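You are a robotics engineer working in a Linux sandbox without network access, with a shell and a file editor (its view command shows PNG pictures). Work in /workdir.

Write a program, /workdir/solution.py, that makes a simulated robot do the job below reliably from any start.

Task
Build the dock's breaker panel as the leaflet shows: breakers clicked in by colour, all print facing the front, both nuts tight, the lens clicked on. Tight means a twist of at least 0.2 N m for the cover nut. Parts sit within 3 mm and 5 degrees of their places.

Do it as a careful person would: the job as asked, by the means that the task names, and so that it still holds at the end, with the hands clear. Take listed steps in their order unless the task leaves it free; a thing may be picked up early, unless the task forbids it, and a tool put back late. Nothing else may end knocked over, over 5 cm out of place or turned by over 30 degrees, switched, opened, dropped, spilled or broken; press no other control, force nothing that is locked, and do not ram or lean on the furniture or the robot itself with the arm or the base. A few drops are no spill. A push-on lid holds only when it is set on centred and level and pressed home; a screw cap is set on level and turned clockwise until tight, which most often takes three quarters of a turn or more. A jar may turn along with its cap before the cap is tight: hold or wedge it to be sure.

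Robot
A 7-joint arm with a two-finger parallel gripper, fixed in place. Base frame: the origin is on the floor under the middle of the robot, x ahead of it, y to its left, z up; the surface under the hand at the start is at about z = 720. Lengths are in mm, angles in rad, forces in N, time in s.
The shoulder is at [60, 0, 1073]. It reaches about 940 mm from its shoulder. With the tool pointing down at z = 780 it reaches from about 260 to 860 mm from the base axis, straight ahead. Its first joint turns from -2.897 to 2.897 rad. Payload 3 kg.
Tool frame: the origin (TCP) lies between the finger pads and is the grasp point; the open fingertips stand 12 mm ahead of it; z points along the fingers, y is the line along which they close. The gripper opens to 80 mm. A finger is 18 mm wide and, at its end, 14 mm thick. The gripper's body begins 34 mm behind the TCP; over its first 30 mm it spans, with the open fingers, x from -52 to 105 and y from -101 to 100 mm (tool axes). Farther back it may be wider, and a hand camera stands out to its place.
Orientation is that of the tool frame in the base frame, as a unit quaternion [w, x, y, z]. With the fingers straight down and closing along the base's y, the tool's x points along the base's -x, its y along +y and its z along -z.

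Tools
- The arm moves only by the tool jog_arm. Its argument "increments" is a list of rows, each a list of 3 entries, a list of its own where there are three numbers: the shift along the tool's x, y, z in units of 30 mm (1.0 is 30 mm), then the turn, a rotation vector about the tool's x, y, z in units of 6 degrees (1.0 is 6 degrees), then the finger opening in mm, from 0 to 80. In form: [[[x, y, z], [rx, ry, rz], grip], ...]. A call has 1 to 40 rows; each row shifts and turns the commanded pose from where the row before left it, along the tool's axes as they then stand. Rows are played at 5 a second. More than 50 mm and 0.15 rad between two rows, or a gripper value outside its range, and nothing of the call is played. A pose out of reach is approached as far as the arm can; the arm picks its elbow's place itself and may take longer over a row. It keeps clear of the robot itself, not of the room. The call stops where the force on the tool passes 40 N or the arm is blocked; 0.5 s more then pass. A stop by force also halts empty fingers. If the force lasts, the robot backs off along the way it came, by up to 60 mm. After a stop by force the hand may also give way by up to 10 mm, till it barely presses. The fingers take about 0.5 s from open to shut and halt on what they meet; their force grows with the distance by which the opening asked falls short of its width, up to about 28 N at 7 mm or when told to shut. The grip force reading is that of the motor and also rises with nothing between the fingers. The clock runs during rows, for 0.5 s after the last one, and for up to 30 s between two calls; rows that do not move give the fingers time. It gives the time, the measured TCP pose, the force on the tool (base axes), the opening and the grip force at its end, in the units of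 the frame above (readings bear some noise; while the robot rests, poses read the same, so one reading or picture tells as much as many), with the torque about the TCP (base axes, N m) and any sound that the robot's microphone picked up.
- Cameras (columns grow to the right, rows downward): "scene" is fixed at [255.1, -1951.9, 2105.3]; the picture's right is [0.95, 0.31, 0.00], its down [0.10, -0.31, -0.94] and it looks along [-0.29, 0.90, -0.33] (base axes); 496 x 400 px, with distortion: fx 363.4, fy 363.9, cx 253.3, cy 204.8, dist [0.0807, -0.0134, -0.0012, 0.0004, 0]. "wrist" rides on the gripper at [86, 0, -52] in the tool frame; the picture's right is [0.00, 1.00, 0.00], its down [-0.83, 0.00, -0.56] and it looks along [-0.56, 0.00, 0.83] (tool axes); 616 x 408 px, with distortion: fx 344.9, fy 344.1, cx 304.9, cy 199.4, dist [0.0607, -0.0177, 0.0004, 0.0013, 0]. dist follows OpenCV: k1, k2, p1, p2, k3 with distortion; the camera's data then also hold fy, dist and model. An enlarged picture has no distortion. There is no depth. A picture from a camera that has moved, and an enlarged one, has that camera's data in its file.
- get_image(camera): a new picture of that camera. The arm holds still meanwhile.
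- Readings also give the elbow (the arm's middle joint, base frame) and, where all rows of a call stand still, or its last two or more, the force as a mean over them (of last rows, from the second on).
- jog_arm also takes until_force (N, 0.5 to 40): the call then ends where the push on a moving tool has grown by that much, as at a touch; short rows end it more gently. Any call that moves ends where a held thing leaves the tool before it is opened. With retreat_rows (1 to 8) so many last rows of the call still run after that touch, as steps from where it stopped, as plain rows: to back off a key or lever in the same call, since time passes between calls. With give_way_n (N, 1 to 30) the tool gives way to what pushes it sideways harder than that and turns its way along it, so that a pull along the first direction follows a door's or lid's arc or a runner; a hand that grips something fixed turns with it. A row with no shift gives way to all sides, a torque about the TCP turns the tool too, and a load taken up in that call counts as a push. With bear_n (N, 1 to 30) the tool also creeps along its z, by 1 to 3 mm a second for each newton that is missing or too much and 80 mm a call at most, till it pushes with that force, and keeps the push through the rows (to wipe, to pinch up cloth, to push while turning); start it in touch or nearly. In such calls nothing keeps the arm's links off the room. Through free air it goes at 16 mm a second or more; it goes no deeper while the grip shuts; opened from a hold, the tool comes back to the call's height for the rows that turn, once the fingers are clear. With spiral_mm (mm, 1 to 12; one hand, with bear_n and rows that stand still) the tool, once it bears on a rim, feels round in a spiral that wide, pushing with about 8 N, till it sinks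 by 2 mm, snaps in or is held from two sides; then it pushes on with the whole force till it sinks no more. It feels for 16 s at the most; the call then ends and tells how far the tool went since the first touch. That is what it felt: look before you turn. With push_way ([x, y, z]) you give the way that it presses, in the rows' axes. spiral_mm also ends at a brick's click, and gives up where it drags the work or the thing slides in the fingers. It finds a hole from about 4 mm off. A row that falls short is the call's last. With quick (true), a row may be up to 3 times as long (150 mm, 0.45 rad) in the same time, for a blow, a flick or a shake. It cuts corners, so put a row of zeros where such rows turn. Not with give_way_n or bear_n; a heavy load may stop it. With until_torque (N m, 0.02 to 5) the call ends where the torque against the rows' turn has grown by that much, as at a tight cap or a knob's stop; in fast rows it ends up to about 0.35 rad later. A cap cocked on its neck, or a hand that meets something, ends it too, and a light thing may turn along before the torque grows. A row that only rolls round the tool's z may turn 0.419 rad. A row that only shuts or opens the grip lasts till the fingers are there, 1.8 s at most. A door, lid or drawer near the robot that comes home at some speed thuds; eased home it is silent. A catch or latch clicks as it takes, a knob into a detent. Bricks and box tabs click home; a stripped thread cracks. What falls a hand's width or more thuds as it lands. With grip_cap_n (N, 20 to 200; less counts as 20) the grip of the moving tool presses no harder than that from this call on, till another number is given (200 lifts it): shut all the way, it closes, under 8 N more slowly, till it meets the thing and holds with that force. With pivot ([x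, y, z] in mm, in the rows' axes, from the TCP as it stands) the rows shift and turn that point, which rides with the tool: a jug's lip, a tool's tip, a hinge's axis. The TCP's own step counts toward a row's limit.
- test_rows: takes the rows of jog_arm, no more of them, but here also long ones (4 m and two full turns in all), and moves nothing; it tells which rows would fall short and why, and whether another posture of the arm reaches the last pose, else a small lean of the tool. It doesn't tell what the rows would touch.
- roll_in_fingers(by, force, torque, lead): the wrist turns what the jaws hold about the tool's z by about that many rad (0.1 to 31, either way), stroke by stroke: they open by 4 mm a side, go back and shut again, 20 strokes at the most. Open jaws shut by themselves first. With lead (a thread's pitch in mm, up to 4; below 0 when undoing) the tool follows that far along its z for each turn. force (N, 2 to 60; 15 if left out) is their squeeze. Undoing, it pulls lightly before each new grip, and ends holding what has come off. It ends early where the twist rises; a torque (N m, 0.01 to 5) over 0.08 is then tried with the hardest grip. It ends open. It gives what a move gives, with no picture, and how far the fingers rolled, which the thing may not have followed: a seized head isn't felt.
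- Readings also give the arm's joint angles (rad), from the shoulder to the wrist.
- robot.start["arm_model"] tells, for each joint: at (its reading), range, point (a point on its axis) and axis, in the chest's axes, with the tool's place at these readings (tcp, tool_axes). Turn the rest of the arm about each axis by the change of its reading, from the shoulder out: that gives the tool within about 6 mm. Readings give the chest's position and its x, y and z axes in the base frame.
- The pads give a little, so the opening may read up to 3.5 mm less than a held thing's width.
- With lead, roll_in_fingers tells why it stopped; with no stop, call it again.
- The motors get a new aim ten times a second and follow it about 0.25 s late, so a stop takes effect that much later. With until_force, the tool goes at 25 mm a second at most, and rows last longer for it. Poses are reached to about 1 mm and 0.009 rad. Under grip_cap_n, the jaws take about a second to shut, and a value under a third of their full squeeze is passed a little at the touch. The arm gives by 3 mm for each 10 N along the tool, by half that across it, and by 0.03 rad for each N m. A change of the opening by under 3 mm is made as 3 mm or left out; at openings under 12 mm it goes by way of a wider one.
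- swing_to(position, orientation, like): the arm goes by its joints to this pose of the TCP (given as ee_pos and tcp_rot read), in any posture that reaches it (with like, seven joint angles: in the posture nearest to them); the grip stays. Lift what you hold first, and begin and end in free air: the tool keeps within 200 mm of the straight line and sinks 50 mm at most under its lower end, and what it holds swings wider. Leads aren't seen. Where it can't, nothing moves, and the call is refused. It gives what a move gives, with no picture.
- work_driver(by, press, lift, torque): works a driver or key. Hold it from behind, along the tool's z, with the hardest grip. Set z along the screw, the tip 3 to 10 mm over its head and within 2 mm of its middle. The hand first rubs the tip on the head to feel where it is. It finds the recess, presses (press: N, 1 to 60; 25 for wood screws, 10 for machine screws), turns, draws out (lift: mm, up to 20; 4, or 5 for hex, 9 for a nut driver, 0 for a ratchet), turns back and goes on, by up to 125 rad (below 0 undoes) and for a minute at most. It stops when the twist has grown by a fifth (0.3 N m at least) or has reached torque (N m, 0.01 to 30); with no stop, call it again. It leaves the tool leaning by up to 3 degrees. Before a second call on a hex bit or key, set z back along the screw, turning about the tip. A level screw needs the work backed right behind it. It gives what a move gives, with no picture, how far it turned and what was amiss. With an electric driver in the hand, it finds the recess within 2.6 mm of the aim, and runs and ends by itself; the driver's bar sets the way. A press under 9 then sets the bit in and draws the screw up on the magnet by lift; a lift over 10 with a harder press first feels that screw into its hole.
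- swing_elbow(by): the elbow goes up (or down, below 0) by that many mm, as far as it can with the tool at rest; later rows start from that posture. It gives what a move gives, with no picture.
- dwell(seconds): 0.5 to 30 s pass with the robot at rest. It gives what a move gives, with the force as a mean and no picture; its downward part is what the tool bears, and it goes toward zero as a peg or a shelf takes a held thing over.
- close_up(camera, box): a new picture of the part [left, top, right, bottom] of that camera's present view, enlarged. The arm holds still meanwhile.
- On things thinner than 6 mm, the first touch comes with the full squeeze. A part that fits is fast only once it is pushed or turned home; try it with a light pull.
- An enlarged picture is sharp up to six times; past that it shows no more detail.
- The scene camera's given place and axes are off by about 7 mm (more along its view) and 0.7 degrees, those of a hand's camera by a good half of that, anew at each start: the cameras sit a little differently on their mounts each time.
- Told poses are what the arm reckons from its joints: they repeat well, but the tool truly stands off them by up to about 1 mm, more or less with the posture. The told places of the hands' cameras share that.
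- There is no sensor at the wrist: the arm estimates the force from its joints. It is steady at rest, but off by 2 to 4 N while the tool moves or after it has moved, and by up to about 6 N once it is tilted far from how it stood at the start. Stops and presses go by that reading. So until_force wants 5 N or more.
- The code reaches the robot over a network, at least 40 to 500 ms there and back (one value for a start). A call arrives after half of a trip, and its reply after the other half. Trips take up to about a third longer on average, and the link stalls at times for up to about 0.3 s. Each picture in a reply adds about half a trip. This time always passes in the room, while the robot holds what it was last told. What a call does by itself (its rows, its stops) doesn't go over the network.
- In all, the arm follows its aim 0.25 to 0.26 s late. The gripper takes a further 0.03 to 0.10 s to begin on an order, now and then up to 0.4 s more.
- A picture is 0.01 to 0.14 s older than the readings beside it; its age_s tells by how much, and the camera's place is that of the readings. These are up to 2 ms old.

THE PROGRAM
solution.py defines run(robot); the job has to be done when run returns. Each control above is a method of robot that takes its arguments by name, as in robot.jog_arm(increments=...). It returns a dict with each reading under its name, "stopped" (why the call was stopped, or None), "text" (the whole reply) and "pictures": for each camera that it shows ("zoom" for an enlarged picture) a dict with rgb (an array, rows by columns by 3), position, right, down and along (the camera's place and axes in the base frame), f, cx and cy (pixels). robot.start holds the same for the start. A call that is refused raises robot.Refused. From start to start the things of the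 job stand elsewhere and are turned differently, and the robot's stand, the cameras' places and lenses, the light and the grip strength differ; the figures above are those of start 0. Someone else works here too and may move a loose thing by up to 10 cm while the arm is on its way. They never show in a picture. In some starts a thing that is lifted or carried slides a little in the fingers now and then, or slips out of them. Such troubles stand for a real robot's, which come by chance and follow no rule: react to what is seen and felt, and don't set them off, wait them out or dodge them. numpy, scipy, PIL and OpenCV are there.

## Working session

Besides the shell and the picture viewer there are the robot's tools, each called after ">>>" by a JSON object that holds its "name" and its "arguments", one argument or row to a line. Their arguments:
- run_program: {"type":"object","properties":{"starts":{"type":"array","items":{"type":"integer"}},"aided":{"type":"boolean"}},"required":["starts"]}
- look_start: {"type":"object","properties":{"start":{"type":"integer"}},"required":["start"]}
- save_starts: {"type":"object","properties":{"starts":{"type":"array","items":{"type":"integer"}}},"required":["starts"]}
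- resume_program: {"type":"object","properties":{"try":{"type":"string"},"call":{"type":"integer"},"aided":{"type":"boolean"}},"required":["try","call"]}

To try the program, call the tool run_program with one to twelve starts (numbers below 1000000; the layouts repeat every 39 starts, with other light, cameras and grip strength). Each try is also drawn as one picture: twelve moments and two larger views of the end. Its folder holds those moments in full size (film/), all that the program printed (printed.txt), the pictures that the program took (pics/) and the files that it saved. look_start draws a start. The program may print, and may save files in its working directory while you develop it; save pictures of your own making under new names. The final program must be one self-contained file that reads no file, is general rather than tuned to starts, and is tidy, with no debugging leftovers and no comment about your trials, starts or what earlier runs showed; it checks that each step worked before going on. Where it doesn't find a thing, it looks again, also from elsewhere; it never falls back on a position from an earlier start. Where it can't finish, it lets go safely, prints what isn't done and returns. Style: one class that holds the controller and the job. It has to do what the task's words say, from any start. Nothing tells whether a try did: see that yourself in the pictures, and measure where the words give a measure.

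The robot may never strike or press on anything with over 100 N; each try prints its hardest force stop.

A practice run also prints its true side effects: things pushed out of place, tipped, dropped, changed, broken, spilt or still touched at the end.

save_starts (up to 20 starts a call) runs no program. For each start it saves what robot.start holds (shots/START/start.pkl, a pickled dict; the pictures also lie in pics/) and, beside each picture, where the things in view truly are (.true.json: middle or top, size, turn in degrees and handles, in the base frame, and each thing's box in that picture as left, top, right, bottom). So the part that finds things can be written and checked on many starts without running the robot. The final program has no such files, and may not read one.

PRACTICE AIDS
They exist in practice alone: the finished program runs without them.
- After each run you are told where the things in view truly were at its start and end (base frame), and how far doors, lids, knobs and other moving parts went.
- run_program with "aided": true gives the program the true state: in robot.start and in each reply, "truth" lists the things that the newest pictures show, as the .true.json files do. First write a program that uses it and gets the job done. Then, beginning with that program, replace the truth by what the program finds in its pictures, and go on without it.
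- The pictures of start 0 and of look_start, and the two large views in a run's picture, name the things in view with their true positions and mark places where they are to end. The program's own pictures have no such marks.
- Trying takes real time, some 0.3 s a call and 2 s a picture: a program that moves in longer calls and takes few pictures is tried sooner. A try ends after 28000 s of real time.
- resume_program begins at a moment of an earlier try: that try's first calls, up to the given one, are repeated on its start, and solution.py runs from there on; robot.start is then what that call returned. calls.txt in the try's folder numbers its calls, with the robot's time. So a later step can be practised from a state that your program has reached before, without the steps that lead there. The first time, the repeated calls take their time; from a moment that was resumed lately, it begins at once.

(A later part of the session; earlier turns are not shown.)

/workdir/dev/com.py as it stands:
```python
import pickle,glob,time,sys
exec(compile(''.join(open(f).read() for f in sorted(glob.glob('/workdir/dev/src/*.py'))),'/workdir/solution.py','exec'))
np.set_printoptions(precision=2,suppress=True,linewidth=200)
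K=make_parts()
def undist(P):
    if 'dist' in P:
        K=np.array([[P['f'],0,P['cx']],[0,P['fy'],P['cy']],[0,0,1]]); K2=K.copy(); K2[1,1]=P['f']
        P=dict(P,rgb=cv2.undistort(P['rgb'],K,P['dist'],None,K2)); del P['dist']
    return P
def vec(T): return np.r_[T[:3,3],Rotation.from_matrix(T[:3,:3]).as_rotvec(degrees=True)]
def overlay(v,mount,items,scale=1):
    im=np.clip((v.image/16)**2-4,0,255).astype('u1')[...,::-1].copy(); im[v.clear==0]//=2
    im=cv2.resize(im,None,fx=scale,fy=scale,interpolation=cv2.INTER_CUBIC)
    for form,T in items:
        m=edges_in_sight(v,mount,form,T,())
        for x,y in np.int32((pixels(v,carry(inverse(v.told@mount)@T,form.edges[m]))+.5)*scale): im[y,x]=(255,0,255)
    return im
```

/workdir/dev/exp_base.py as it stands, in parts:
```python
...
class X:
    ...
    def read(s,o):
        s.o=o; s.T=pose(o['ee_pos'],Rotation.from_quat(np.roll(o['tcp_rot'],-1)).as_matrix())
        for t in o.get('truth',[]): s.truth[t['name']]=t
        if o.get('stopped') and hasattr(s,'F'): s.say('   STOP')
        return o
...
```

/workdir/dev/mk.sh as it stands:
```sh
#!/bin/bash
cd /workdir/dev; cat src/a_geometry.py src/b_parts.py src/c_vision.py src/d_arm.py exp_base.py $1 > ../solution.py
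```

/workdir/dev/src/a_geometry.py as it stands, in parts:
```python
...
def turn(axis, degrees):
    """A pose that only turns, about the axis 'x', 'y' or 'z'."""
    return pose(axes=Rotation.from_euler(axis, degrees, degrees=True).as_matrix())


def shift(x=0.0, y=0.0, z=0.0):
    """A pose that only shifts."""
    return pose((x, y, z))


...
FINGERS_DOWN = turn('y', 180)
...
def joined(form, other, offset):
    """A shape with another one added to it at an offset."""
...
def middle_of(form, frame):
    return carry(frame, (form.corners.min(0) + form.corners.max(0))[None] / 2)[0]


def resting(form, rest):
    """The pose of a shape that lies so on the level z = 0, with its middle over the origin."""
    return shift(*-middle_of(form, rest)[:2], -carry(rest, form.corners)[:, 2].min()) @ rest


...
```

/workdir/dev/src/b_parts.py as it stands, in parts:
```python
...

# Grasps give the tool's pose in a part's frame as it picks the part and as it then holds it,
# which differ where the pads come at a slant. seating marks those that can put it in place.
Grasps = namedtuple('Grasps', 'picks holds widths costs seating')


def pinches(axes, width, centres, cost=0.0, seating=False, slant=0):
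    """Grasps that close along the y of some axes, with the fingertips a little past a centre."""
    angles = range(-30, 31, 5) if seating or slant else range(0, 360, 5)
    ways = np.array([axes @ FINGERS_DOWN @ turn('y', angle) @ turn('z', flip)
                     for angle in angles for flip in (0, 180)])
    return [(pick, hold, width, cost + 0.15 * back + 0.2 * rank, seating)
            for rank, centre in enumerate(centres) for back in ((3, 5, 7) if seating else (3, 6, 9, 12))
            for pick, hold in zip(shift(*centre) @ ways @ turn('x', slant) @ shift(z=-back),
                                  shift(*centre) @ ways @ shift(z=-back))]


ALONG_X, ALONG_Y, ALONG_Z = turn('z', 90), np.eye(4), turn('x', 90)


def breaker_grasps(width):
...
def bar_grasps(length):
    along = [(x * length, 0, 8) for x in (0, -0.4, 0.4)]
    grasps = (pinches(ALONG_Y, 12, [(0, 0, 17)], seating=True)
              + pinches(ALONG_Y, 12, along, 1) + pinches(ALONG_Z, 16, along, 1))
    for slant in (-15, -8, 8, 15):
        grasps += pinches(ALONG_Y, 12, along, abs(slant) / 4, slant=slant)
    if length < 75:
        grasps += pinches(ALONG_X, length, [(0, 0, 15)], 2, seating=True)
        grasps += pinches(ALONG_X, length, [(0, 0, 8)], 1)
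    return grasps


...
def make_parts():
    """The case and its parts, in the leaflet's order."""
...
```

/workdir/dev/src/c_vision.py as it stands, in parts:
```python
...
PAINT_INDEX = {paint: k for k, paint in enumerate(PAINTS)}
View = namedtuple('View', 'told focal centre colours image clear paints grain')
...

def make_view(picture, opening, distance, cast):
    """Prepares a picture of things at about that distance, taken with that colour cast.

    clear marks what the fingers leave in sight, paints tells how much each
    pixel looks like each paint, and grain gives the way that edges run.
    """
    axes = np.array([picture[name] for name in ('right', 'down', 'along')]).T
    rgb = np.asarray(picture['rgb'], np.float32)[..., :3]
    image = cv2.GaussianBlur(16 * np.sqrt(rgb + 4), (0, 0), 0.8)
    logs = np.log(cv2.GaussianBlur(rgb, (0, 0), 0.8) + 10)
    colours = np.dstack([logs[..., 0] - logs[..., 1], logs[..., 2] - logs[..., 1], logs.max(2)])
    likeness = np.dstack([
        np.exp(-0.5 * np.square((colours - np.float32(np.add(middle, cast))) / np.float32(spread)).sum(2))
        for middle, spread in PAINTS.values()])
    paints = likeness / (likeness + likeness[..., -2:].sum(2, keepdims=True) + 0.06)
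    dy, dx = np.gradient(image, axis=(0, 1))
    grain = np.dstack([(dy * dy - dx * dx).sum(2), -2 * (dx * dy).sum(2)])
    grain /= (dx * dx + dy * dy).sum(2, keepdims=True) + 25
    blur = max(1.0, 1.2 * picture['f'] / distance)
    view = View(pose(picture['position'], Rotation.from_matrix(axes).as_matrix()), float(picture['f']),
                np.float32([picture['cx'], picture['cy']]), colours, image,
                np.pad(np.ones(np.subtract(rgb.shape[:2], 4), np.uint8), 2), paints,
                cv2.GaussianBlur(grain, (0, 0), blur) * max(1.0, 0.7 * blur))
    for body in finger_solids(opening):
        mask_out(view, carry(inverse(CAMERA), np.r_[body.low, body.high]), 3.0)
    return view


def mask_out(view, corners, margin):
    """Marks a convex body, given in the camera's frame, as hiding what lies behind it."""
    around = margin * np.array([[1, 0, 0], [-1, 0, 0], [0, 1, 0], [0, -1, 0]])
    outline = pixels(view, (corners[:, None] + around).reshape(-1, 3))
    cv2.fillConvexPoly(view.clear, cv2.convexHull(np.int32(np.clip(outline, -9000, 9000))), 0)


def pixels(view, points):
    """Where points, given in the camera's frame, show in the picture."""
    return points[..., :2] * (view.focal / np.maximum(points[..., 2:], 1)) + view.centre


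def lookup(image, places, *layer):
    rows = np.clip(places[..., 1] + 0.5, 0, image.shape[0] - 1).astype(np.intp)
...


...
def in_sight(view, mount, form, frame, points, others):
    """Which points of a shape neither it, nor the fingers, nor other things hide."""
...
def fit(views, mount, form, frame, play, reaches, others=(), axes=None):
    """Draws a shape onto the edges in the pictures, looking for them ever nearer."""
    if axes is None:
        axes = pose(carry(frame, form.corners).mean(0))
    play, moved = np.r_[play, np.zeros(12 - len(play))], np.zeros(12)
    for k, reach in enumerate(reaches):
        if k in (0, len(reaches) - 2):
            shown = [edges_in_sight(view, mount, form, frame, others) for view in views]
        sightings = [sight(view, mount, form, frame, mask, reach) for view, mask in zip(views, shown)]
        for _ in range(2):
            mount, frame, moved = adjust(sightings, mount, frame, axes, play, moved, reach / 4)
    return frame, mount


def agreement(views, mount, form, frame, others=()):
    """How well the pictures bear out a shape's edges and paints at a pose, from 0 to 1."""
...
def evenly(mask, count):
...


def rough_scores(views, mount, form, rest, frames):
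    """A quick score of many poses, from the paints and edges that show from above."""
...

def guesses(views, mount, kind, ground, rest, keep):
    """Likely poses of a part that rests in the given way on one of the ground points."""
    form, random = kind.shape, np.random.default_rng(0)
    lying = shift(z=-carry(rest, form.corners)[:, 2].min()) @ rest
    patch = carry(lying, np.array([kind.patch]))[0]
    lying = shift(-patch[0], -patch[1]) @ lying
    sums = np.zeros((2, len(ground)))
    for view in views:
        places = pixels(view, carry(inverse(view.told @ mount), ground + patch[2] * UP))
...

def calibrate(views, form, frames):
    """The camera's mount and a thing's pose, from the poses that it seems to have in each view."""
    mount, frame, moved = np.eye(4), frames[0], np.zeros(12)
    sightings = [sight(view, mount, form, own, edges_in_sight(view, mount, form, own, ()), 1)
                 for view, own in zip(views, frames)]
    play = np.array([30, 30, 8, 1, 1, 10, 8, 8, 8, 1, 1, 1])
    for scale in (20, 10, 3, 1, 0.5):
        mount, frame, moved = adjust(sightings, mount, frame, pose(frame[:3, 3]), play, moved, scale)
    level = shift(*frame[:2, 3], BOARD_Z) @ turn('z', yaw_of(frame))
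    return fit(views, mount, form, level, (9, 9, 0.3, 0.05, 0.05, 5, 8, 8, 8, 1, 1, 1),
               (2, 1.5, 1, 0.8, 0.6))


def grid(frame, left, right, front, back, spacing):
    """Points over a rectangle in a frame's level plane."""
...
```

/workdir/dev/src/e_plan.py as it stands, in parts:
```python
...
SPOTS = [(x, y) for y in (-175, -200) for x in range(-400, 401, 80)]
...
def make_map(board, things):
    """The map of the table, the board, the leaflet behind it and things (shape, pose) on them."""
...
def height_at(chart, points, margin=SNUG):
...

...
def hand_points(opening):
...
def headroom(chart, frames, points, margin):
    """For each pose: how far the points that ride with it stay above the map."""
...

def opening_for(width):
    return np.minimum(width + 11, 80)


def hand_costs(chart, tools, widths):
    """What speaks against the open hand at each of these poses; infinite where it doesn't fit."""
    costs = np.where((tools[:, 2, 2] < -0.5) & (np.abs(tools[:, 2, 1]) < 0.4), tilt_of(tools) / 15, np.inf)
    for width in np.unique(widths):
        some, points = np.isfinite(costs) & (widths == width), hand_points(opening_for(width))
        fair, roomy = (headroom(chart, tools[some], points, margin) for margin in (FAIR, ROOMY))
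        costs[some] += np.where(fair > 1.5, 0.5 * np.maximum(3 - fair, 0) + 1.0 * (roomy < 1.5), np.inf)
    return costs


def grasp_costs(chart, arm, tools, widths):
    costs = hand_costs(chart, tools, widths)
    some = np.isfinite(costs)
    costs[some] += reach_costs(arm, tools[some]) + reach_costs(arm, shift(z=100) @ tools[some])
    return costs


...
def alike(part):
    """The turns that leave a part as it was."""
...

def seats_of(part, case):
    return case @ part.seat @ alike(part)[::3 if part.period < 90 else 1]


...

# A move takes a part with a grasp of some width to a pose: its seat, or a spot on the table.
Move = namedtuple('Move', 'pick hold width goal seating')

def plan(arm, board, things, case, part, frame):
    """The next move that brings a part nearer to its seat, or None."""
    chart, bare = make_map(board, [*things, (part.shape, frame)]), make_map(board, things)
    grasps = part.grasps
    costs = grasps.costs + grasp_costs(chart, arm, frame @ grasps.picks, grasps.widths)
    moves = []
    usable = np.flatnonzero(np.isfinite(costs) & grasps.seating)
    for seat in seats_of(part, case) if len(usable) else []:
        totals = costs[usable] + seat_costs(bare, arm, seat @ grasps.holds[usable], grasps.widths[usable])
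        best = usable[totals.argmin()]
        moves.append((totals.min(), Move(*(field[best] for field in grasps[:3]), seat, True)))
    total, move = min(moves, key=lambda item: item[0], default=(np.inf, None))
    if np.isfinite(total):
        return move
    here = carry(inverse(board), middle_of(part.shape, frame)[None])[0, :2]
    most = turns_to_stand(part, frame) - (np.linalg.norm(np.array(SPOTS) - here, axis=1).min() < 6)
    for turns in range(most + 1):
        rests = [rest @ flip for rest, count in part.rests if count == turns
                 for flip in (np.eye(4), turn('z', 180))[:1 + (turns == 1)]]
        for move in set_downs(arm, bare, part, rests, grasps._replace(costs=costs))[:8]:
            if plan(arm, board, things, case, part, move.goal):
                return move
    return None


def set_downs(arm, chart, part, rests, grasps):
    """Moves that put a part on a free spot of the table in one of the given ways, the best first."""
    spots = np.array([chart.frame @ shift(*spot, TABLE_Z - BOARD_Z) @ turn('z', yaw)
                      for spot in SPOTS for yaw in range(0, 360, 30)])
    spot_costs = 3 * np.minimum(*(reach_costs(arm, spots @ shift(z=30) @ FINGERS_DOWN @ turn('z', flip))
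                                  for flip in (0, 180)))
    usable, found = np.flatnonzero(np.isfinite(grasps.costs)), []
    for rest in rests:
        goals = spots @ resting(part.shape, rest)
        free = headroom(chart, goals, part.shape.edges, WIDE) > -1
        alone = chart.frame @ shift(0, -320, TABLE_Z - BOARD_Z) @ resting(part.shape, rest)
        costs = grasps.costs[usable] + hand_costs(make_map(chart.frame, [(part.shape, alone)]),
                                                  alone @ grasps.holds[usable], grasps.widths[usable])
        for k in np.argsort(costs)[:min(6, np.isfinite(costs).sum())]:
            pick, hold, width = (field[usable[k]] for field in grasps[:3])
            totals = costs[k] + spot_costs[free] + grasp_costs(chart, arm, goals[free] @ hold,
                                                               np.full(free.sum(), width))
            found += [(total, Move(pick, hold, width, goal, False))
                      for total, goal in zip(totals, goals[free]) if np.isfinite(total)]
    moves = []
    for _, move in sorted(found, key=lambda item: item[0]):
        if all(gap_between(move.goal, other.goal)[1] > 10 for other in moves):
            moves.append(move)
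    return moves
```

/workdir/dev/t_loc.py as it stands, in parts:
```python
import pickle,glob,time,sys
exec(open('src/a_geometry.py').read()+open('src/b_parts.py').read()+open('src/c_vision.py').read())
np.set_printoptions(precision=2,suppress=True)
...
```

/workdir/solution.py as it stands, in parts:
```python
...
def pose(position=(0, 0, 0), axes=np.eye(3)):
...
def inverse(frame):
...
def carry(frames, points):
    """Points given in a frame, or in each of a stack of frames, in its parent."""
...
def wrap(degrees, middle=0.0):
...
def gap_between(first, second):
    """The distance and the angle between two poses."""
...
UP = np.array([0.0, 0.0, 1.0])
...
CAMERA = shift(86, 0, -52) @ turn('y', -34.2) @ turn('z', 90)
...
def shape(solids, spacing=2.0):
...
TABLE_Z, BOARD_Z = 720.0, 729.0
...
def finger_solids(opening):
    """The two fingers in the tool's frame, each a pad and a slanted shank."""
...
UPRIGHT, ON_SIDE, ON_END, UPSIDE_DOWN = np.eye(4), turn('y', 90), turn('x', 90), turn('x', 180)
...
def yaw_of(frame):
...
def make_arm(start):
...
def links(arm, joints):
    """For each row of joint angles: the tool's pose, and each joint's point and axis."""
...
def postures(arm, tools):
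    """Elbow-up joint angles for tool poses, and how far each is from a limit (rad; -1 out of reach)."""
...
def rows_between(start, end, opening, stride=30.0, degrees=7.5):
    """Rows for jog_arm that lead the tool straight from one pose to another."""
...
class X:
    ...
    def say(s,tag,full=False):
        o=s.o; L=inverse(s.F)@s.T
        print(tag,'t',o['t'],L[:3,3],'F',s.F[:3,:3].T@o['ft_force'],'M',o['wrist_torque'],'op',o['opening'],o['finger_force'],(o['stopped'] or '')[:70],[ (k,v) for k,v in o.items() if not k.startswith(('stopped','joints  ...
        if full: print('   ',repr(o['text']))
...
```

```bash
cd /workdir/dev; python - <<'E'
s=open('src/b_parts.py').read()
a=s.index("# Grasps give"); b=s.index("ALONG_X, ALONG_Y")
s=s[:a]+'''# Grasps give the tool's pose in a part's frame as it picks the part and as it then holds it,
# which differ where the shutting pads swivel the part; the opening before and after; and
# whether the part can be put in its seat so.
Grasps = namedtuple('Grasps', 'picks holds openings widths costs seating')


def pinches(axes, width, centres, cost=0.0, seating=False, swivel=0):
    """Grasps that close along the y of some axes, with the fingertips a little past a centre."""
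    angles = range(-35, 36, 5) if seating or swivel else range(0, 360, 5)
    ways = np.array([axes @ FINGERS_DOWN @ turn('y', angle) @ turn('z', flip)
                     for angle in angles for flip in (0, 180)])
    opening = min(width + 11 + 0.6 * abs(swivel), 80)
    return [(shift(*centre) @ swivelled @ way, shift(*centre) @ way, opening, width,
             cost + 0.15 * back + 0.2 * rank, seating)
            for swivelled in [turn('z', swivel)] for rank, centre in enumerate(centres)
            for back in ((3, 5, 7) if seating else (3, 6, 9, 12)) for way in ways @ shift(z=-back)]


'''+s[b:]
s=s.replace('''    for slant in (-15, -8, 8, 15):
        grasps += pinches(ALONG_Y, 12, along, abs(slant) / 4, slant=slant)
''','''    for swivel in (-40, -20, 20, 40):
        grasps += pinches(ALONG_Y, 12, [(0, 0, 9)], abs(swivel) / 10, swivel=swivel)
''')
open('src/b_parts.py','w').write(s)
s=open('src/e_plan.py').read()
s=s.replace('''def opening_for(width):
    return np.minimum(width + 11, 80)


''','')
s=s.replace("def hand_costs(chart, tools, widths)","def hand_costs(chart, tools, openings)").replace('''    for width in np.unique(widths):
        some, points = np.isfinite(costs) & (widths == width), hand_points(opening_for(width))''','''    for opening in np.unique(openings):
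        some, points = np.isfinite(costs) & (openings == opening), hand_points(opening)''')
s=s.replace('''def grasp_costs(chart, arm, tools, widths):
    costs = hand_costs(chart, tools, widths)''','''def grasp_costs(chart, arm, tools, openings):
    costs = hand_costs(chart, tools, openings)''')
s=s.replace("frame @ grasps.picks, grasps.widths)","frame @ grasps.picks, grasps.openings)")
s=s.replace("'pick hold width goal seating'","'pick hold opening width goal seating'").replace("grasps[:3]","grasps[:4]")
s=s.replace("alone @ grasps.holds[usable], grasps.widths[usable])","alone @ grasps.holds[usable], grasps.openings[usable])")
s=s.replace("pick, hold, width = (","pick, hold, opening, width = (").replace("np.full(free.sum(), width)","np.full(free.sum(), opening)").replace("Move(pick, hold, width, goal","Move(pick, hold, opening, width, goal")
s=s.replace("# A move takes a part with a grasp of some width to a pose","# A move takes a part, with one of its grasps, to a pose")
open('src/e_plan.py','w').write(s)
E
export OMP_NUM_THREADS=1; python t_plan.py "[2,15,21]" > /tmp/a.txt & python t_plan.py "[22,23,29]" > /tmp/b.txt; wait; cat /tmp/a.txt /tmp/b.txt
```

```text
2 sur:w54 0^>0^, sur:w54 30v>60^, red:w54 30v>60^, gre:w54 0v>0v, gre:w54 50^>40v, gro:S w12 20, neu:w12 15v>15v 18.7
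15 sur:w54 7^>0^, sur:w54 35v>55^, yel:w54 0^>0^, yel:w54 35v>55^, blu:w54 0v>0v, blu:w54 35v>55^, gro:S w12 15, neu:w12 10v>10v, cov:S w12 10 18.2
21 sur:w54 0^>0^, sur:w54 30v>60^, yel:w54 30v>60^, neu:w12 5v>5v 11.5
22 sur:w54 19v>55^, gro:S w70 0, neu:w12 10^>10^ 8.8
23 sur:w54 40v>50^, yel:w54 30v>60^, blu:w54 55^>35v, gro:S w12 10, neu:w12 15v>15v 11.3
29 sur:w54 0^>0^, sur:w54 35v>55^, red:w54 60^>30v, blu:w54 55^>35v, gro:S w12 5, neu:w12 30^>30^ 14.8
```

```bash
cd /workdir/dev; python - <<'E'
s=open('src/c_vision.py').read()
s=s.replace("def make_view(picture, opening, distance, cast):","def make_view(picture, distance, cast):")
s=s.replace("clear marks what the fingers leave in sight, paints","clear marks the pixels that count, paints")
s=s.replace("    view = View(pose(picture","    return View(pose(picture")
a=s.index("    for body in finger_solids(opening):\n        mask_out"); b=s.index("def mask_out")
s=s[:a]+"\n\n"+s[b:]
a=s.index("def guesses"); b=s.index("def calibrate")
s=s[:a]+'''def guesses(views, mount, part, ground, rest):
    """A few likely poses of a part that rests in the given way on one of the ground points."""
    form, random = part.shape, np.random.default_rng(0)
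    lying = resting(form, rest)
    patch = carry(lying, np.array([part.patch]))[0]
    lying = shift(-patch[0], -patch[1]) @ lying
    sums = np.zeros((2, len(ground)))
    for view in views:
        places = pixels(view, carry(inverse(view.told @ mount), ground + patch[2] * UP))
        likeness = cv2.blur(np.ascontiguousarray(view.paints[..., PAINT_INDEX[part.paint]]), (5, 5))
        sums += lookup(view.clear, places) * np.array([lookup(likeness, places), np.ones(len(ground))])
    likeness = sums[0] / (sums[1] + 0.1)
    ground = ground[evenly(likeness > max(0.15, 0.4 * likeness.max(initial=0)), 500)]
    if not len(ground):
        return []
    step = min(15.0, 800 / np.ptp(form.corners[:, :2], axis=0).max())
    yaws = np.arange(0, part.period if rest is UPRIGHT else 360, step)
    states = np.c_[np.repeat(ground, len(yaws), 0), np.tile(yaws, len(ground))]
    for spread in (2.0, 1.2, 0.7, 0):
        frames = np.tile(np.eye(4), (len(states), 1, 1))
        frames[:, :3, :3] = Rotation.from_rotvec(np.outer(states[:, 3], UP), degrees=True).as_matrix()
        frames[:, :3, 3] = states[:, :3]
        frames = frames @ lying
        order = np.argsort(-rough_scores(views, mount, form, rest, frames))
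        if spread:
            best = states[order[:120]]
            jitter = random.normal(size=(10, *best.shape)) * (1, 1, 0, step / 4) * spread
            states = np.r_[best, (best + jitter).reshape(-1, 4)]
    found = []
    for frame in frames[order[:600]]:
        gaps = [gap_between(frame, other) for other in found]
        if len(found) < 4 and all(far > 6 or (turned > 25 and part.period > 90) for far, turned in gaps):
            found.append(frame)
    return found


# How far a fit may shift (mm) and turn (degrees) a thing, and how well a find must score.
LEVEL, LEANING = (9, 9, 0.3, 0.2, 0.2, 20), (9, 9, 6, 12, 12, 20)
FOUND, SURE = 0.3, 0.42


def best_of(finds):
    return max(finds, key=lambda find: find[0], default=(0.0, None))


def settle(views, mount, part, frame, others):
    """Fits a resting part, level or leaning and either way round. Gives its score and pose."""
    form = part.shape
    level, _ = fit(views, mount, form, frame, LEVEL, (4, 3, 2, 1.2, 0.8), others)
    leaning, _ = fit(views, mount, form, level, LEANING, (4, 3, 3, 2, 2, 1.2, 0.8), others)
    _, frame = best_of([(agreement(views, mount, form, level, others), level),
                        (0.9 * agreement(views, mount, form, leaning, others), leaning)])
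    twins = [fit(views, mount, form, frame @ turn('z', flip), LEVEL, (1.2, 0.8), others)[0]
             for flip in (0, 180)[:1 + (part.period == 360)]]
    return best_of((agreement(views, mount, form, twin, others), twin) for twin in twins)


def locate(views, mount, part, ground, others=(), hint=None):
    """The best score and pose of a part that rests on one of the ground points."""
    finds = [] if hint is None else [settle(views, mount, part, hint, others)]
    for rest, _ in part.rests:
        rough = [fit(views, mount, part.shape, frame, LEVEL, (4, 2.5, 1.5))[0]
                 for frame in guesses(views, mount, part, ground, rest)]
        rough.sort(key=lambda frame: -agreement(views, mount, part.shape, frame, others))
        finds += [settle(views, mount, part, frame, others) for frame in rough[:2]]
        if best_of(finds)[0] > SURE and (rest is not UPRIGHT or hint is not None):
            break
    return best_of(finds)


def locate_held(view, mount, part, tool, held):
    """The score and the pose in the tool's frame of a part that may have slid in the fingers."""
    finds, play = [], (2, 1, 2, 0.4, 2, 0.5 if part.period > 90 else 0.1)
    pads = tool @ shift(z=4)
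    slides = [shift(x, 0, z) @ turn('y', angle) for z in (0, 5, 10) for x in (0, -6, 6)
              for angle in (0, -12, 12)]
    for slide in slides:
        frame = pads @ slide @ inverse(pads) @ tool @ held
        frame, _ = fit([view], mount, part.shape, frame, play, (3, 2, 1.2, 0.8, 0.5), axes=pads)
        finds.append((agreement([view], mount, part.shape, frame), inverse(tool) @ frame))
        if finds[0][0] > SURE:
            break
    return best_of(finds)


'''+s[b:]
s+='''

def colour_cast(views, mount, form, frame):
    """The tint that the light and the camera give to the grey of a shape."""
    grey, tints = form.spots[(form.paints == 'grey') & (form.normals[:, 2] > 0.9)], []
    for view in views:
        shown = grey[in_sight(view, mount, form, frame, grey, ())]
        tints += list(lookup(view.colours, pixels(view, carry(inverse(view.told @ mount) @ frame, shown))))
    return np.median(tints, 0) * (1, 1, 0)
'''
open('src/c_vision.py','w').write(s)
E
cat > src/f_job.py <<'E'


# ---------------------------------------------------------------- the job

HOVER = 80.0
TIGHT = 0.2
SURVEY = [(-290, 0), (-150, -90), (-150, 90), (70, -40), (280, -20)]


class PanelBuilder:
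    """Drives the robot and builds the panel. A step that can't be done raises RuntimeError."""

    def __init__(self, robot):
        self.robot, self.arm, self.parts = robot, make_arm(robot.start), make_parts()
        self.panel = self.parts.pop('case')  # its shape grows with each part that is seated
        self.board = self.case = None
        self.places = {}  # the poses of the loose parts
        self.carried, self.held = None, None  # the name of the held part and its pose in the hand
        self.done = []
        self.mount, self.cast = np.eye(4), np.array([0.05, -0.06, 0])
        self.asked, self.snapped = 80.0, False
        self.read(robot.start)

    # ---- moving

    def read(self, reply):
        self.reply, self.opening = reply, reply['opening']
        self.tool = pose(reply['ee_pos'], Rotation.from_quat(np.roll(reply['tcp_rot'], -1)).as_matrix())
        self.snapped |= 'snap' in str(reply.get('heard'))
        return reply.get('stopped')

    def move(self, target, stride=25, **options):
        rows = rows_between(self.tool, target, self.asked, stride)
        return self.read(self.robot.jog_arm(increments=rows, **options))

    def feel(self, target, force=8, stride=5):
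        """Moves slowly to a pose and tells whether it got there; a touch ends the move."""
        for _ in range(4):
            before = self.tool
            self.move(target, stride, until_force=force)
            if gap_between(self.tool, target)[0] < 2:
                return True
            if gap_between(self.tool, before)[0] < 2:
                break
        return False

    def stand(self, rows, **options):
        return self.read(self.robot.jog_arm(increments=[[[0, 0, 0], [0, 0, 0], self.asked]] * rows, **options))

    def press(self, force, rows, **options):
        """Pushes straight down."""
        return self.stand(rows, bear_n=force, push_way=list(-self.tool[2, :3]), **options)

    def grip(self, opening):
        self.asked = float(opening)
        self.stand(1)

    def swing(self, target, joints):
        orientation = np.roll(Rotation.from_matrix(target[:3, :3]).as_quat(), 1)
        return self.read(self.robot.swing_to(position=list(target[:3, 3]), orientation=list(orientation),
                                             like=list(joints)))

    def travel(self, target):
        """Goes to a pose in free air: up as far as the map demands, across by the joints, and down."""
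        points = hand_points(max(self.opening, self.asked))
        if self.carried:
            points = np.r_[points, carry(self.held, self.parts[self.carried].shape.edges)]
        chart = self.board is not None and make_map(self.board, self.things())
        for level in range(800, 1050, 30):
            ends = np.array([shift(z=max(0, level - end[2, 3])) @ end for end in (self.tool, target)])
            first, last = postures(self.arm, ends)[0]
            way = np.linspace(first, last, 31)
            if not chart or headroom(chart, links(self.arm, way)[0], points, WIDE).min() > 20:
                break
        if level > self.tool[2, 3] + 1:
            self.move(ends[0])
        try:
            self.swing(ends[1], last)
        except self.robot.Refused:
            for joints in way[6::6]:
                self.swing(links(self.arm, joints[None])[0][0], joints)
        if level > target[2, 3] + 1:
            self.move(target)

    # ---- looking

    def things(self, *apart_from):
        """The shapes and poses of all that is known to stand on the table."""
        loose = [(self.parts[name].shape, frame) for name, frame in self.places.items()
                 if name not in apart_from]
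        return loose + [(self.panel.shape, self.case)] * ('case' not in apart_from)

    def look(self, distance):
        rows, columns = self.robot.start['pictures']['wrist']['rgb'].shape[:2]
        picture = self.robot.close_up(camera='wrist', box=[0, 0, columns, rows])['pictures']['zoom']
        view = make_view(picture, distance, self.cast)
        for body in finger_solids(self.opening):
            hand = inverse(view.told @ self.mount) @ self.tool
            mask_out(view, carry(hand, np.r_[body.low, body.high]), 1.0 if self.carried else 3.0)
        return view

    def look_at(self, point, distance, elevation, heading):
        """A view of a point from as near to that way as the arm can hold the camera."""
        bearing = np.degrees(np.arctan2(point[1], point[0]))
        ways = sorted(((around, up) for around in range(-120, 240, 15) for up in range(50, 105, 5)),
                      key=lambda way: abs(wrap(way[0] - heading)) / 30 + abs(way[1] - elevation) / 4)
        tools = np.array([shift(*point) @ turn('z', bearing + around) @ turn('y', up - 55.8) @ FINGERS_DOWN
                          @ pose(axes=CAMERA[:3, :3]) @ shift(z=-distance) @ inverse(CAMERA)
                          for around, up in ways])
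        usable = postures(self.arm, tools)[1] > 0.2
        if self.board is not None:
            usable &= headroom(make_map(self.board, self.things()), tools, hand_points(80), WIDE) > 30
        if usable.any():
            self.travel(tools[usable.argmax()])
        return self.look(distance)

    def find_case(self):
        """Looks round for the case, then calibrates the camera on it. Gives views of the board."""
        for bearing in (15, 50, -20, 85, -55, 15):
            middle = turn('z', bearing) @ shift(640, 0, BOARD_Z)
            view = self.look_at(middle[:3, 3], 520, 75, 0)
            score, case = locate([view], self.mount, self.panel, grid(middle, -350, 350, -500, 500, 5))
            if score < FOUND:
                continue
            self.board = self.case = case
            self.cast = colour_cast([view], self.mount, self.panel.shape, case)
            views = [self.look_at(case[:3, 3], *way)
                     for way in ((240, 56, 0), (260, 85, 90), (230, 70, 180), (240, 56, -90))]
            views += self.survey()
            finds = [locate([view], self.mount, self.panel, grid(case, -40, 40, -85, -25, 4))
                     for view in views]
            good = [k for k, (score, _) in enumerate(finds) if score > FOUND]
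            if len(good) > 3:
                self.case, self.mount = calibrate([views[k] for k in good], self.panel.shape,
                                                  [finds[k][1] for k in good])
                self.board = self.case
                return views[4:]
        raise RuntimeError('the case is not to be seen')

    def survey(self, elevation=90, heading=150):
        return [self.look_at((self.board @ shift(*at))[:3, 3], 370, elevation, heading) for at in SURVEY]

    def ground(self, name, around=None, radius=0, on_things=False):
        """Points of the bare table and board, or on top of other things, where a part may rest."""
        points = grid(self.board, -500, 500, -260, 200, 3)
        if around is not None:
            points = points[np.linalg.norm(points[:, :2] - around[:2], axis=1) < radius]
        bare = height_at(make_map(self.board, []), points)
        points[:, 2] = height_at(make_map(self.board, self.things(name)), points, ROOMY if on_things else SNUG)
        points = points[(points[:, 2] > bare) == on_things]
        return points + 10 * UP * (name == 'cover' and not on_things)

    def spot(self, name, views, ground, hint=None):
        """Looks for a part in some views, and notes where it is if it shows."""
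        part = self.parts[name]
        score, frame = locate(views, self.mount, part, ground, self.things(name), hint)
        if score > FOUND:
            self.places[name] = frame if hint is None else nearest_twin(part, frame, hint)
        return score > FOUND

    def search(self, name, last=None):
        """Looks for a lost part: round its last place, all over the table, and on top of things."""
        self.places.pop(name, None)
        self.asked = 80.0
        if last is not None:
            last = np.r_[last[:2], BOARD_Z]
            views = [self.look_at(last, 300, up, heading) for up, heading in ((90, 150), (70, 60))]
            self.review(views)
            if any(self.spot(name, views, self.ground(name, last, 170, on_things))
                   for on_things in (False, True)):
                return
        for way in ((90, 150), (70, 30)):
            views = self.survey(*way)
            self.review(views)
            if any(self.spot(name, views, self.ground(name, on_things=on_things))
                   for on_things in (False, True)):
                return
        raise RuntimeError(f'the {name} is not to be seen')

    def review(self, views):
        """Finds anew those loose parts that should show in the views where they were, but don't."""
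        for name, frame in list(self.places.items()):
            form, others = self.parts[name].shape, self.things(name)
            share = max(in_sight(view, self.mount, form, frame, form.spots, others).mean() for view in views)
            if share > 0.25 and agreement(views, self.mount, form, frame, others) < 0.6 * FOUND:
                self.spot(name, views, self.ground(name, middle_of(form, frame), 130), frame)

    def track_case(self, view):
        """Refines the case's pose and tells whether the view bears it out."""
        others = self.things('case')
        if self.carried:
            others.append((self.parts[self.carried].shape, self.tool @ self.held))
        case, _ = fit([view], self.mount, self.panel.shape, self.case, (3, 3, 0.4, 0.05, 0.05, 1),
                      (3, 2, 1.2, 0.8, 0.5), others)
        seen = agreement([view], self.mount, self.panel.shape, case, others) > 0.6 * FOUND
        if seen:
            self.case = case
        return seen

    def track_held(self, view):
        score, held = locate_held(view, self.mount, self.parts[self.carried], self.tool, self.held)
        if score > 0.5 * FOUND:
            self.held = held
        return score > 0.5 * FOUND

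    # ---- picking and placing

    def holding(self, move):
        return -4 < self.opening - move.width < 2.5

    def next_move(self, name):
        return plan(self.arm, self.board, self.things(name), self.case, self.parts[name], self.places[name])

    def pick(self, name, move):
        """Takes a part, after a last look. Where that fails, the part's place is brought up to date."""
        part, expected = self.parts[name], self.places[name]
        middle = middle_of(part.shape, expected)
        self.asked = float(move.opening)
        self.travel(shift(z=HOVER) @ expected @ move.pick)
        self.stand(1)
        view = self.look(160)
        if not self.spot(name, [view], self.ground(name, middle, 70 if name == 'cover' else 30), expected):
            self.search(name, middle)
            return False
        self.review([view])
        target = self.places[name] @ move.pick
        far, turned = gap_between(target, expected @ move.pick)
        chart = make_map(self.board, self.things())
        if far > 10 or turned > 16 or headroom(chart, target, hand_points(move.opening), SNUG) < 0.5:
            return False
        self.move(shift(z=40) @ target)
        if self.feel(shift(z=10) @ target) and self.feel(target):
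            self.grip(0)
            if self.holding(move):
                self.carried, self.held = name, inverse(move.hold)
                del self.places[name]
                self.move(shift(z=12) @ target, 6)
                self.move(shift(z=60) @ target)
                return True
            self.grip(move.opening)
        self.move(shift(z=HOVER) @ self.tool)
        self.search(name, middle)
        return False

    def carry_to(self, target, move):
        """Carries the held part to a pose; tells whether it is still in the fingers."""
        if self.holding(move):
            self.travel(target @ inverse(self.held))
        return self.holding(move)

    def release(self, move):
        """Opens as far as there is room, and rises."""
        chart = make_map(self.board, self.things())
        roomy = headroom(chart, self.tool, hand_points(move.opening), SNUG) > 0
        self.grip(move.opening if roomy else self.opening + 3.5)
        self.places[self.carried], self.carried = self.tool @ self.held, None
        above = self.tool
        self.move(shift(z=20) @ above, 5)
        self.move(shift(z=HOVER) @ above)

    def set_down(self, move):
        if self.carry_to(shift(z=45) @ move.goal, move) and self.track_held(self.look(110)):
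            target = move.goal @ inverse(self.held)
            self.move(shift(z=12) @ target)
            self.move(shift(z=-2) @ target, 2, until_force=6)
            self.release(move)

    def height_over(self, seat):
        return (inverse(self.case @ seat) @ self.tool @ self.held)[2, 3]

    def aim(self, seat):
        """The tool's pose with the held part in its seat, by a new picture; None if it shows amiss."""
        view = self.look(120)
        if self.track_held(view) and self.track_case(view):
            return self.case @ seat @ inverse(self.held)
        return None

    def insert(self, move):
        """Lowers the held part into its seat, feeling for the way in; tells whether it went in."""
        name, seat = self.carried, inverse(self.case) @ move.goal
        part = self.parts[name]
        if not self.carry_to(shift(z=60) @ move.goal, move):
            return False
        self.snapped = False
        for _ in range(4):
            target = self.aim(seat)
            if target is None:
                return False
            aside = shift(*(1.5 * self.case[:3, 0] * (part.entry == 7.2)))
            self.move(aside @ shift(z=max(self.height_over(seat) - 10, part.entry + 7)) @ target, 5)
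            self.feel(aside @ shift(z=part.entry + 9) @ target)
            self.feel(shift(z=part.entry + 6) @ target)
            target = self.aim(seat)
            if target is None:
                return False
            self.move(shift(z=part.entry + 4) @ target, 1)
            self.move(shift(z=part.entry + 2) @ target, 1)
            self.move(shift(z=part.stop - 5) @ target, 2, until_force=6)
            if self.height_over(seat) > part.stop + 2.3:
                self.press(10, 5, spiral_mm=2.5)
            if self.height_over(seat) < part.stop + 2.3 and self.holding(move):
                if part.stop >= 1 and 'nut' not in name:
                    for force in (24, 30):
                        if not self.snapped:
                            self.press(force, 10)
                    if self.snapped:
                        return True
                elif self.aim(seat) is not None and self.height_over(seat) < part.stop + 2.3:
                    return True
            self.feel(shift(z=part.entry + 20) @ target)
            if not self.holding(move):
                return False
        return False

    def is_seated(self, name, height):
        """Whether a new picture shows a part that has been let go in its seat."""
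        part, view = self.parts[name], self.look(150)
        self.track_case(view)
        score, frame = settle([view], self.mount, part, self.places[name], self.things(name))
        far, turned = gap_between(nearest_twin(part, frame, self.case @ part.seat),
                                  self.case @ part.seat @ shift(z=height))
        self.places[name] = frame
        return score > 0.5 * FOUND and far < 2.5 and (turned < 4 or part.period < 90)

    def tighten(self, name):
        """Runs a nut down its stud and twists it tight."""
        part = self.parts[name]
        tools = self.case @ part.seat @ alike(part) @ shift(z=18) @ FINGERS_DOWN
        joints, room = postures(self.arm, tools)
        target = tools[np.argmin(np.abs(joints[:, 6] + 1.5) + 9 * (room < 0.08))]
        self.asked = 40.0
        self.travel(shift(z=50) @ target)
        self.move(shift(z=20) @ target)
        self.feel(shift(z=6) @ target)
        for _ in range(8):
            self.feel(pose(target[:3, 3], (turn('z', yaw_of(self.tool) - yaw_of(target)) @ target)[:3, :3]))
            stopped = self.read(self.robot.roll_in_fingers(by=12.5, lead=1, torque=1.75 * TIGHT))
            if stopped and self.twist() > 1.3 * TIGHT:
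                break
        else:
            raise RuntimeError(f'the {name} does not get tight')
        self.move(shift(z=HOVER) @ self.tool)
        self.places[name] = self.case @ part.seat

    def twist(self):
        """Turns the gripped nut on by small steps, and gives the greatest torque that it bore."""
        self.grip(0)
        self.stand(2)
        rest, torques = self.reply['wrist_torque'][2], [0.0]
        while len(torques) < 8 and max(torques) < 1.6 * TIGHT:
            self.read(self.robot.jog_arm(increments=[[[0, 0, 0], [0, 0, 0.2], 0], [[0, 0, 0], [0, 0, 0], 0]]))
            torques.append(self.reply['wrist_torque'][2] - max(rest, 0))
        self.grip(40)
        return max(torques)

    def put_away(self, move):
        """Frees the hand of what it still holds, on a bare spot of the table."""
        name = self.carried
        if self.opening < 3:
            self.carried = None
            self.search(name, self.tool[:3, 3])
            return
        chart = make_map(self.board, self.things())
        spots = np.array([pose((self.board @ shift(*spot, 10))[:3, 3], self.tool[:3, :3]) for spot in SPOTS])
        costs = grasp_costs(chart, self.arm, shift(z=25) @ spots, np.full(len(spots), 80))
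        spot = spots[np.argmin(costs + np.linalg.norm(spots[:, :3, 3] - self.tool[:3, 3], axis=1) / 300)]
        self.travel(shift(z=100) @ spot)
        self.feel(shift(z=-10) @ spot, 6)
        self.release(move)
        self.search(name, spot[:3, 3])

    def install(self, name):
        part = self.parts[name]
        for _ in range(12):
            if name not in self.places:
                self.search(name)
            move = self.next_move(name)
            if move is None:
                raise RuntimeError(f'no grasp reaches the {name}')
            if not self.pick(name, move):
                continue
            if not move.seating:
                self.set_down(move)
            elif self.insert(move):
                self.release(move)
                if 'nut' in name and self.is_seated(name, part.stop):
                    self.tighten(name)
                if self.is_seated(name, 0):
                    del self.places[name]
                    self.panel = self.panel._replace(shape=joined(self.panel.shape, part.shape, part.seat[:3, 3]))
                    return
            if self.carried:
                self.put_away(move)
        raise RuntimeError(f'the {name} does not go in')

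    def build(self):
        try:
            views = self.find_case()
            for name in sorted(self.parts, key=lambda name: (name != 'cover', 'bar' in name)):
                self.spot(name, views, self.ground(name))
            for name in self.parts:
                self.install(name)
                self.done.append(name)
            print('The panel is built.')
        except (RuntimeError, self.robot.Refused) as trouble:
            print(f'Stopped: {trouble}. Not done:', ', '.join(name for name in self.parts if name not in self.done))
        self.asked = 80.0
        self.move(shift(z=60) @ self.tool)


def run(robot):
    PanelBuilder(robot).build()
E
python - <<'E'
s=open('/workdir/dev/src/e_plan.py').read()
s=s.replace('''def seats_of(''','''def nearest_twin(part, frame, other):
    """Of the poses in which a part looks the same, the one that is turned least from another."""
    return min(frame @ alike(part), key=lambda twin: gap_between(twin, other)[1])


def seats_of(''')
open('/workdir/dev/src/e_plan.py','w').write(s)
E
cat > log.py <<'E'


# ================================================= development only
import pickle as _pk, time as _tm, traceback as _tb
np.set_printoptions(precision=2, suppress=True, linewidth=200)
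_L = open('log.txt', 'w'); _S = dict(depth=0, views=0, b=None)
def _log(*a):
    print('  ' * _S['depth'] + ' '.join(map(str, a)), file=_L, flush=True)
def _vec(T): return np.r_[T[:3, 3], Rotation.from_matrix(T[:3, :3]).as_rotvec(degrees=True)]
def _loc(T):
    b = _S['b']
    if T is None: return None
    L = inverse(b.board) @ T if b.board is not None else T
    return '(%.1f %.1f %.1f y%.1f t%.1f)' % (*L[:3, 3], yaw_of(L), np.degrees(np.arccos(np.clip(L[2, 2], -1, 1))))
def _short(x):
    if isinstance(x, Move): return 'Move(w%.0f o%.0f seat=%s goal%s)' % (x.width, x.opening, x.seating, _loc(x.goal))
    if isinstance(x, np.ndarray) and x.shape == (4, 4): return _loc(x)
    if isinstance(x, (str, bool, int, float, type(None), np.bool_)): return str(x)[:60]
    return ''
def _wrap(name):
    f = getattr(PanelBuilder, name)
    def g(self, *a, **k):
        _S['b'] = self; _log(name, *map(_short, a), 't=%.0f' % self.reply['t'], 'cpu=%.0f' % _tm.process_time()); _S['depth'] += 1
        try: r = f(self, *a, **k)
        finally: _S['depth'] -= 1
        if r is not None and not isinstance(r, list): _log('  ->', name, _short(r))
        return r
    setattr(PanelBuilder, name, g)
for _n in 'find_case search next_move pick release set_down insert is_seated tighten twist put_away install'.split(): _wrap(_n)
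_read = PanelBuilder.read
def _read2(self, reply):
    r = _read(self, reply); _S['b'] = self
    if r or reply.get('heard'): _log('!', (r or '')[:90], reply.get('heard', ''), _loc(self.tool), 'op', self.opening, reply.get('the tool went since the first touch', ''), reply.get('fingers rolled', ''))
    return r
PanelBuilder.read = _read2
_look = PanelBuilder.look
def _look2(self, distance):
    v = _look(self, distance); _S['views'] += 1; _S['last'] = v
    rgb = _S.pop('pic')
    _pk.dump(dict(picture=dict(rgb, rgb=cv2.imencode('.png', rgb['rgb'])[1]), distance=distance, cast=self.cast, tool=self.tool, opening=self.opening, mount=self.mount, places=dict(self.places), case=self.case, board=self.board,
                  carried=self.carried, held=self.held, done=list(self.done), truth=_S.pop('truth', None)), open('v%03d.pkl' % _S['views'], 'wb'))
    return v
PanelBuilder.look = _look2
_mv = make_view
def make_view(picture, distance, cast):
    _S['pic'] = picture; return _mv(picture, distance, cast)
_locate = locate
def locate(views, mount, part, ground, others=(), hint=None):
    s, T = _locate(views, mount, part, ground, others, hint); b = _S['b']
    n = [k for k, p in b.parts.items() if p is part] or ['case']
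    _log('v%d' % _S['views'], 'locate', n[0], '%.2f' % s, _loc(T), '' if hint is None or T is None else 'moved %.1f %.0f' % gap_between(nearest_twin(part, T, hint), hint)); return s, T
_lh = locate_held
def locate_held(view, mount, part, tool, held):
    s, H = _lh(view, mount, part, tool, held); P = shift(z=4)
    _log('v%d' % _S['views'], 'held %.2f' % s, _vec(inverse(P) @ H @ inverse(held) @ P)); return s, H
_tc = PanelBuilder.track_case
def _tc2(self, view):
    before = self.case; r = _tc(self, view)
    o = self.things('case') + ([(self.parts[self.carried].shape, self.tool @ self.held)] if self.carried else [])
    _log('v%d' % _S['views'], 'case %.2f' % agreement([view], self.mount, self.panel.shape, self.case, o), _loc(self.case), r); return r
PanelBuilder.track_case = _tc2
_ho = PanelBuilder.height_over
def _ho2(self, seat):
    h = _ho(self, seat); m = '  over ' + str(_vec(inverse(self.case @ seat) @ self.tool @ self.held))
    if m != _S.get('m') and h < 20: _log(m)
    _S['m'] = m; return h
PanelBuilder.height_over = _ho2
_is = PanelBuilder.is_seated
def _is2(self, name, height):
    r = _is(self, name, height); p = self.parts[name]; S = self.case @ p.seat
    _log('  off seat', _vec(inverse(S) @ nearest_twin(p, self.places[name], S)), '%.2f' % agreement([_S['last']], self.mount, p.shape, self.places[name], self.things(name))); return r
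PanelBuilder.is_seated = _is2
_cal = calibrate
def calibrate(views, form, frames):
    F, m = _cal(views, form, frames); _log('calibrate', len(views), _vec(m), F[:3, 3], yaw_of(F), 'cast', _S['b'].cast); return F, m
def run(robot):
    try: PanelBuilder(robot).build()
    except Exception: _log(_tb.format_exc()); print(_tb.format_exc()[-600:])
E
cat > mk.sh <<'E'
#!/bin/bash
cd /workdir/dev; cat src/*.py $@ > ../solution.py
E
./mk.sh log.py; python -c "import ast;ast.parse(open('/workdir/solution.py').read())"; python -m pyflakes ../solution.py 2>&1 | head
```

```text
python3.13: No module named pyflakes
```

>>> {"name": "run_program", "arguments": {
  "starts": [28]
}}

```text
start 28: the program ran to its end; ended at 310 s after 197 calls; force stops 0; side effects: none; picture: runs/016_start28/film.png
truly, at the start (base frame, mm): neutral bar middle [737.0, 323.0, 737.0], turned 121.0 degrees; ground bar middle [737.0, 144.0, 737.0], turned -4.0 degrees; panel cover middle [675.0, -320.0, 752.0], turned -90.0 degrees; double breaker middle [656.0, 284.0, 753.0], turned -7.0 degrees; surge module middle [547.0, 155.0, 750.0], turned -90.0 degrees; red breaker middle [547.0, 295.0, 753.0], turned -90.0 degrees; yellow breaker middle [640.0, 218.0, 753.0], turned -90.0 degrees; blue breaker middle [547.0, 225.0, 753.0], turned -90.0 degrees; green breaker middle [640.0, 155.0, 753.0], turned -90.0 degrees; cover nut middle [537.0, -361.0, 737.0], turned 0.0 degrees; cover nut middle [547.0, -320.0, 737.0], turned -90.0 degrees; lamp lens middle [546.0, -235.0, 737.0], turned 124.0 degrees; dock panel case middle [615.0, -40.0, 756.0], turned -90.0 degrees; dock panel parts board middle [645.0, -50.0, 729.0], turned -90.0 degrees; dock panel leaflet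 middle [916.0, 140.0, 853.0], turned -94.0 degrees
truly, at the end (base frame, mm): neutral bar middle [737.0, 323.0, 737.0], turned 121.0 degrees; ground bar middle [561.0, -41.0, 748.0], turned 90.0 degrees; panel cover middle [675.0, -320.0, 752.0], turned -90.0 degrees; double breaker middle [616.0, 24.0, 758.0], turned -90.0 degrees; surge module middle [616.0, -15.0, 755.0], turned -89.0 degrees; red breaker middle [616.0, -40.0, 758.0], turned -90.0 degrees; yellow breaker middle [616.0, -65.0, 758.0], turned -90.0 degrees; blue breaker middle [616.0, -91.0, 758.0], turned -89.0 degrees; green breaker middle [616.0, -116.0, 758.0], turned -89.0 degrees; cover nut middle [537.0, -361.0, 737.0], turned 0.0 degrees; cover nut middle [547.0, -320.0, 737.0], turned -90.0 degrees; lamp lens middle [546.0, -235.0, 737.0], turned 124.0 degrees; dock panel case middle [616.0, -40.0, 756.0], turned -90.0 degrees; dock panel parts board middle [645.0, -50.0, 729.0], turned -90.0 degrees; dock panel leaflet middle [916.0, 140.0, 853.0], turned -94.0 degrees
truly, parts that move: backup power button slides from 0 (shut) to 4 (open) mm: -0 at the start, -0 to -0 on the way, -0 at the end
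Stopped: no grasp reaches the neutral bar. Not done: neutral bar, cover, front nut, back nut, lens
```

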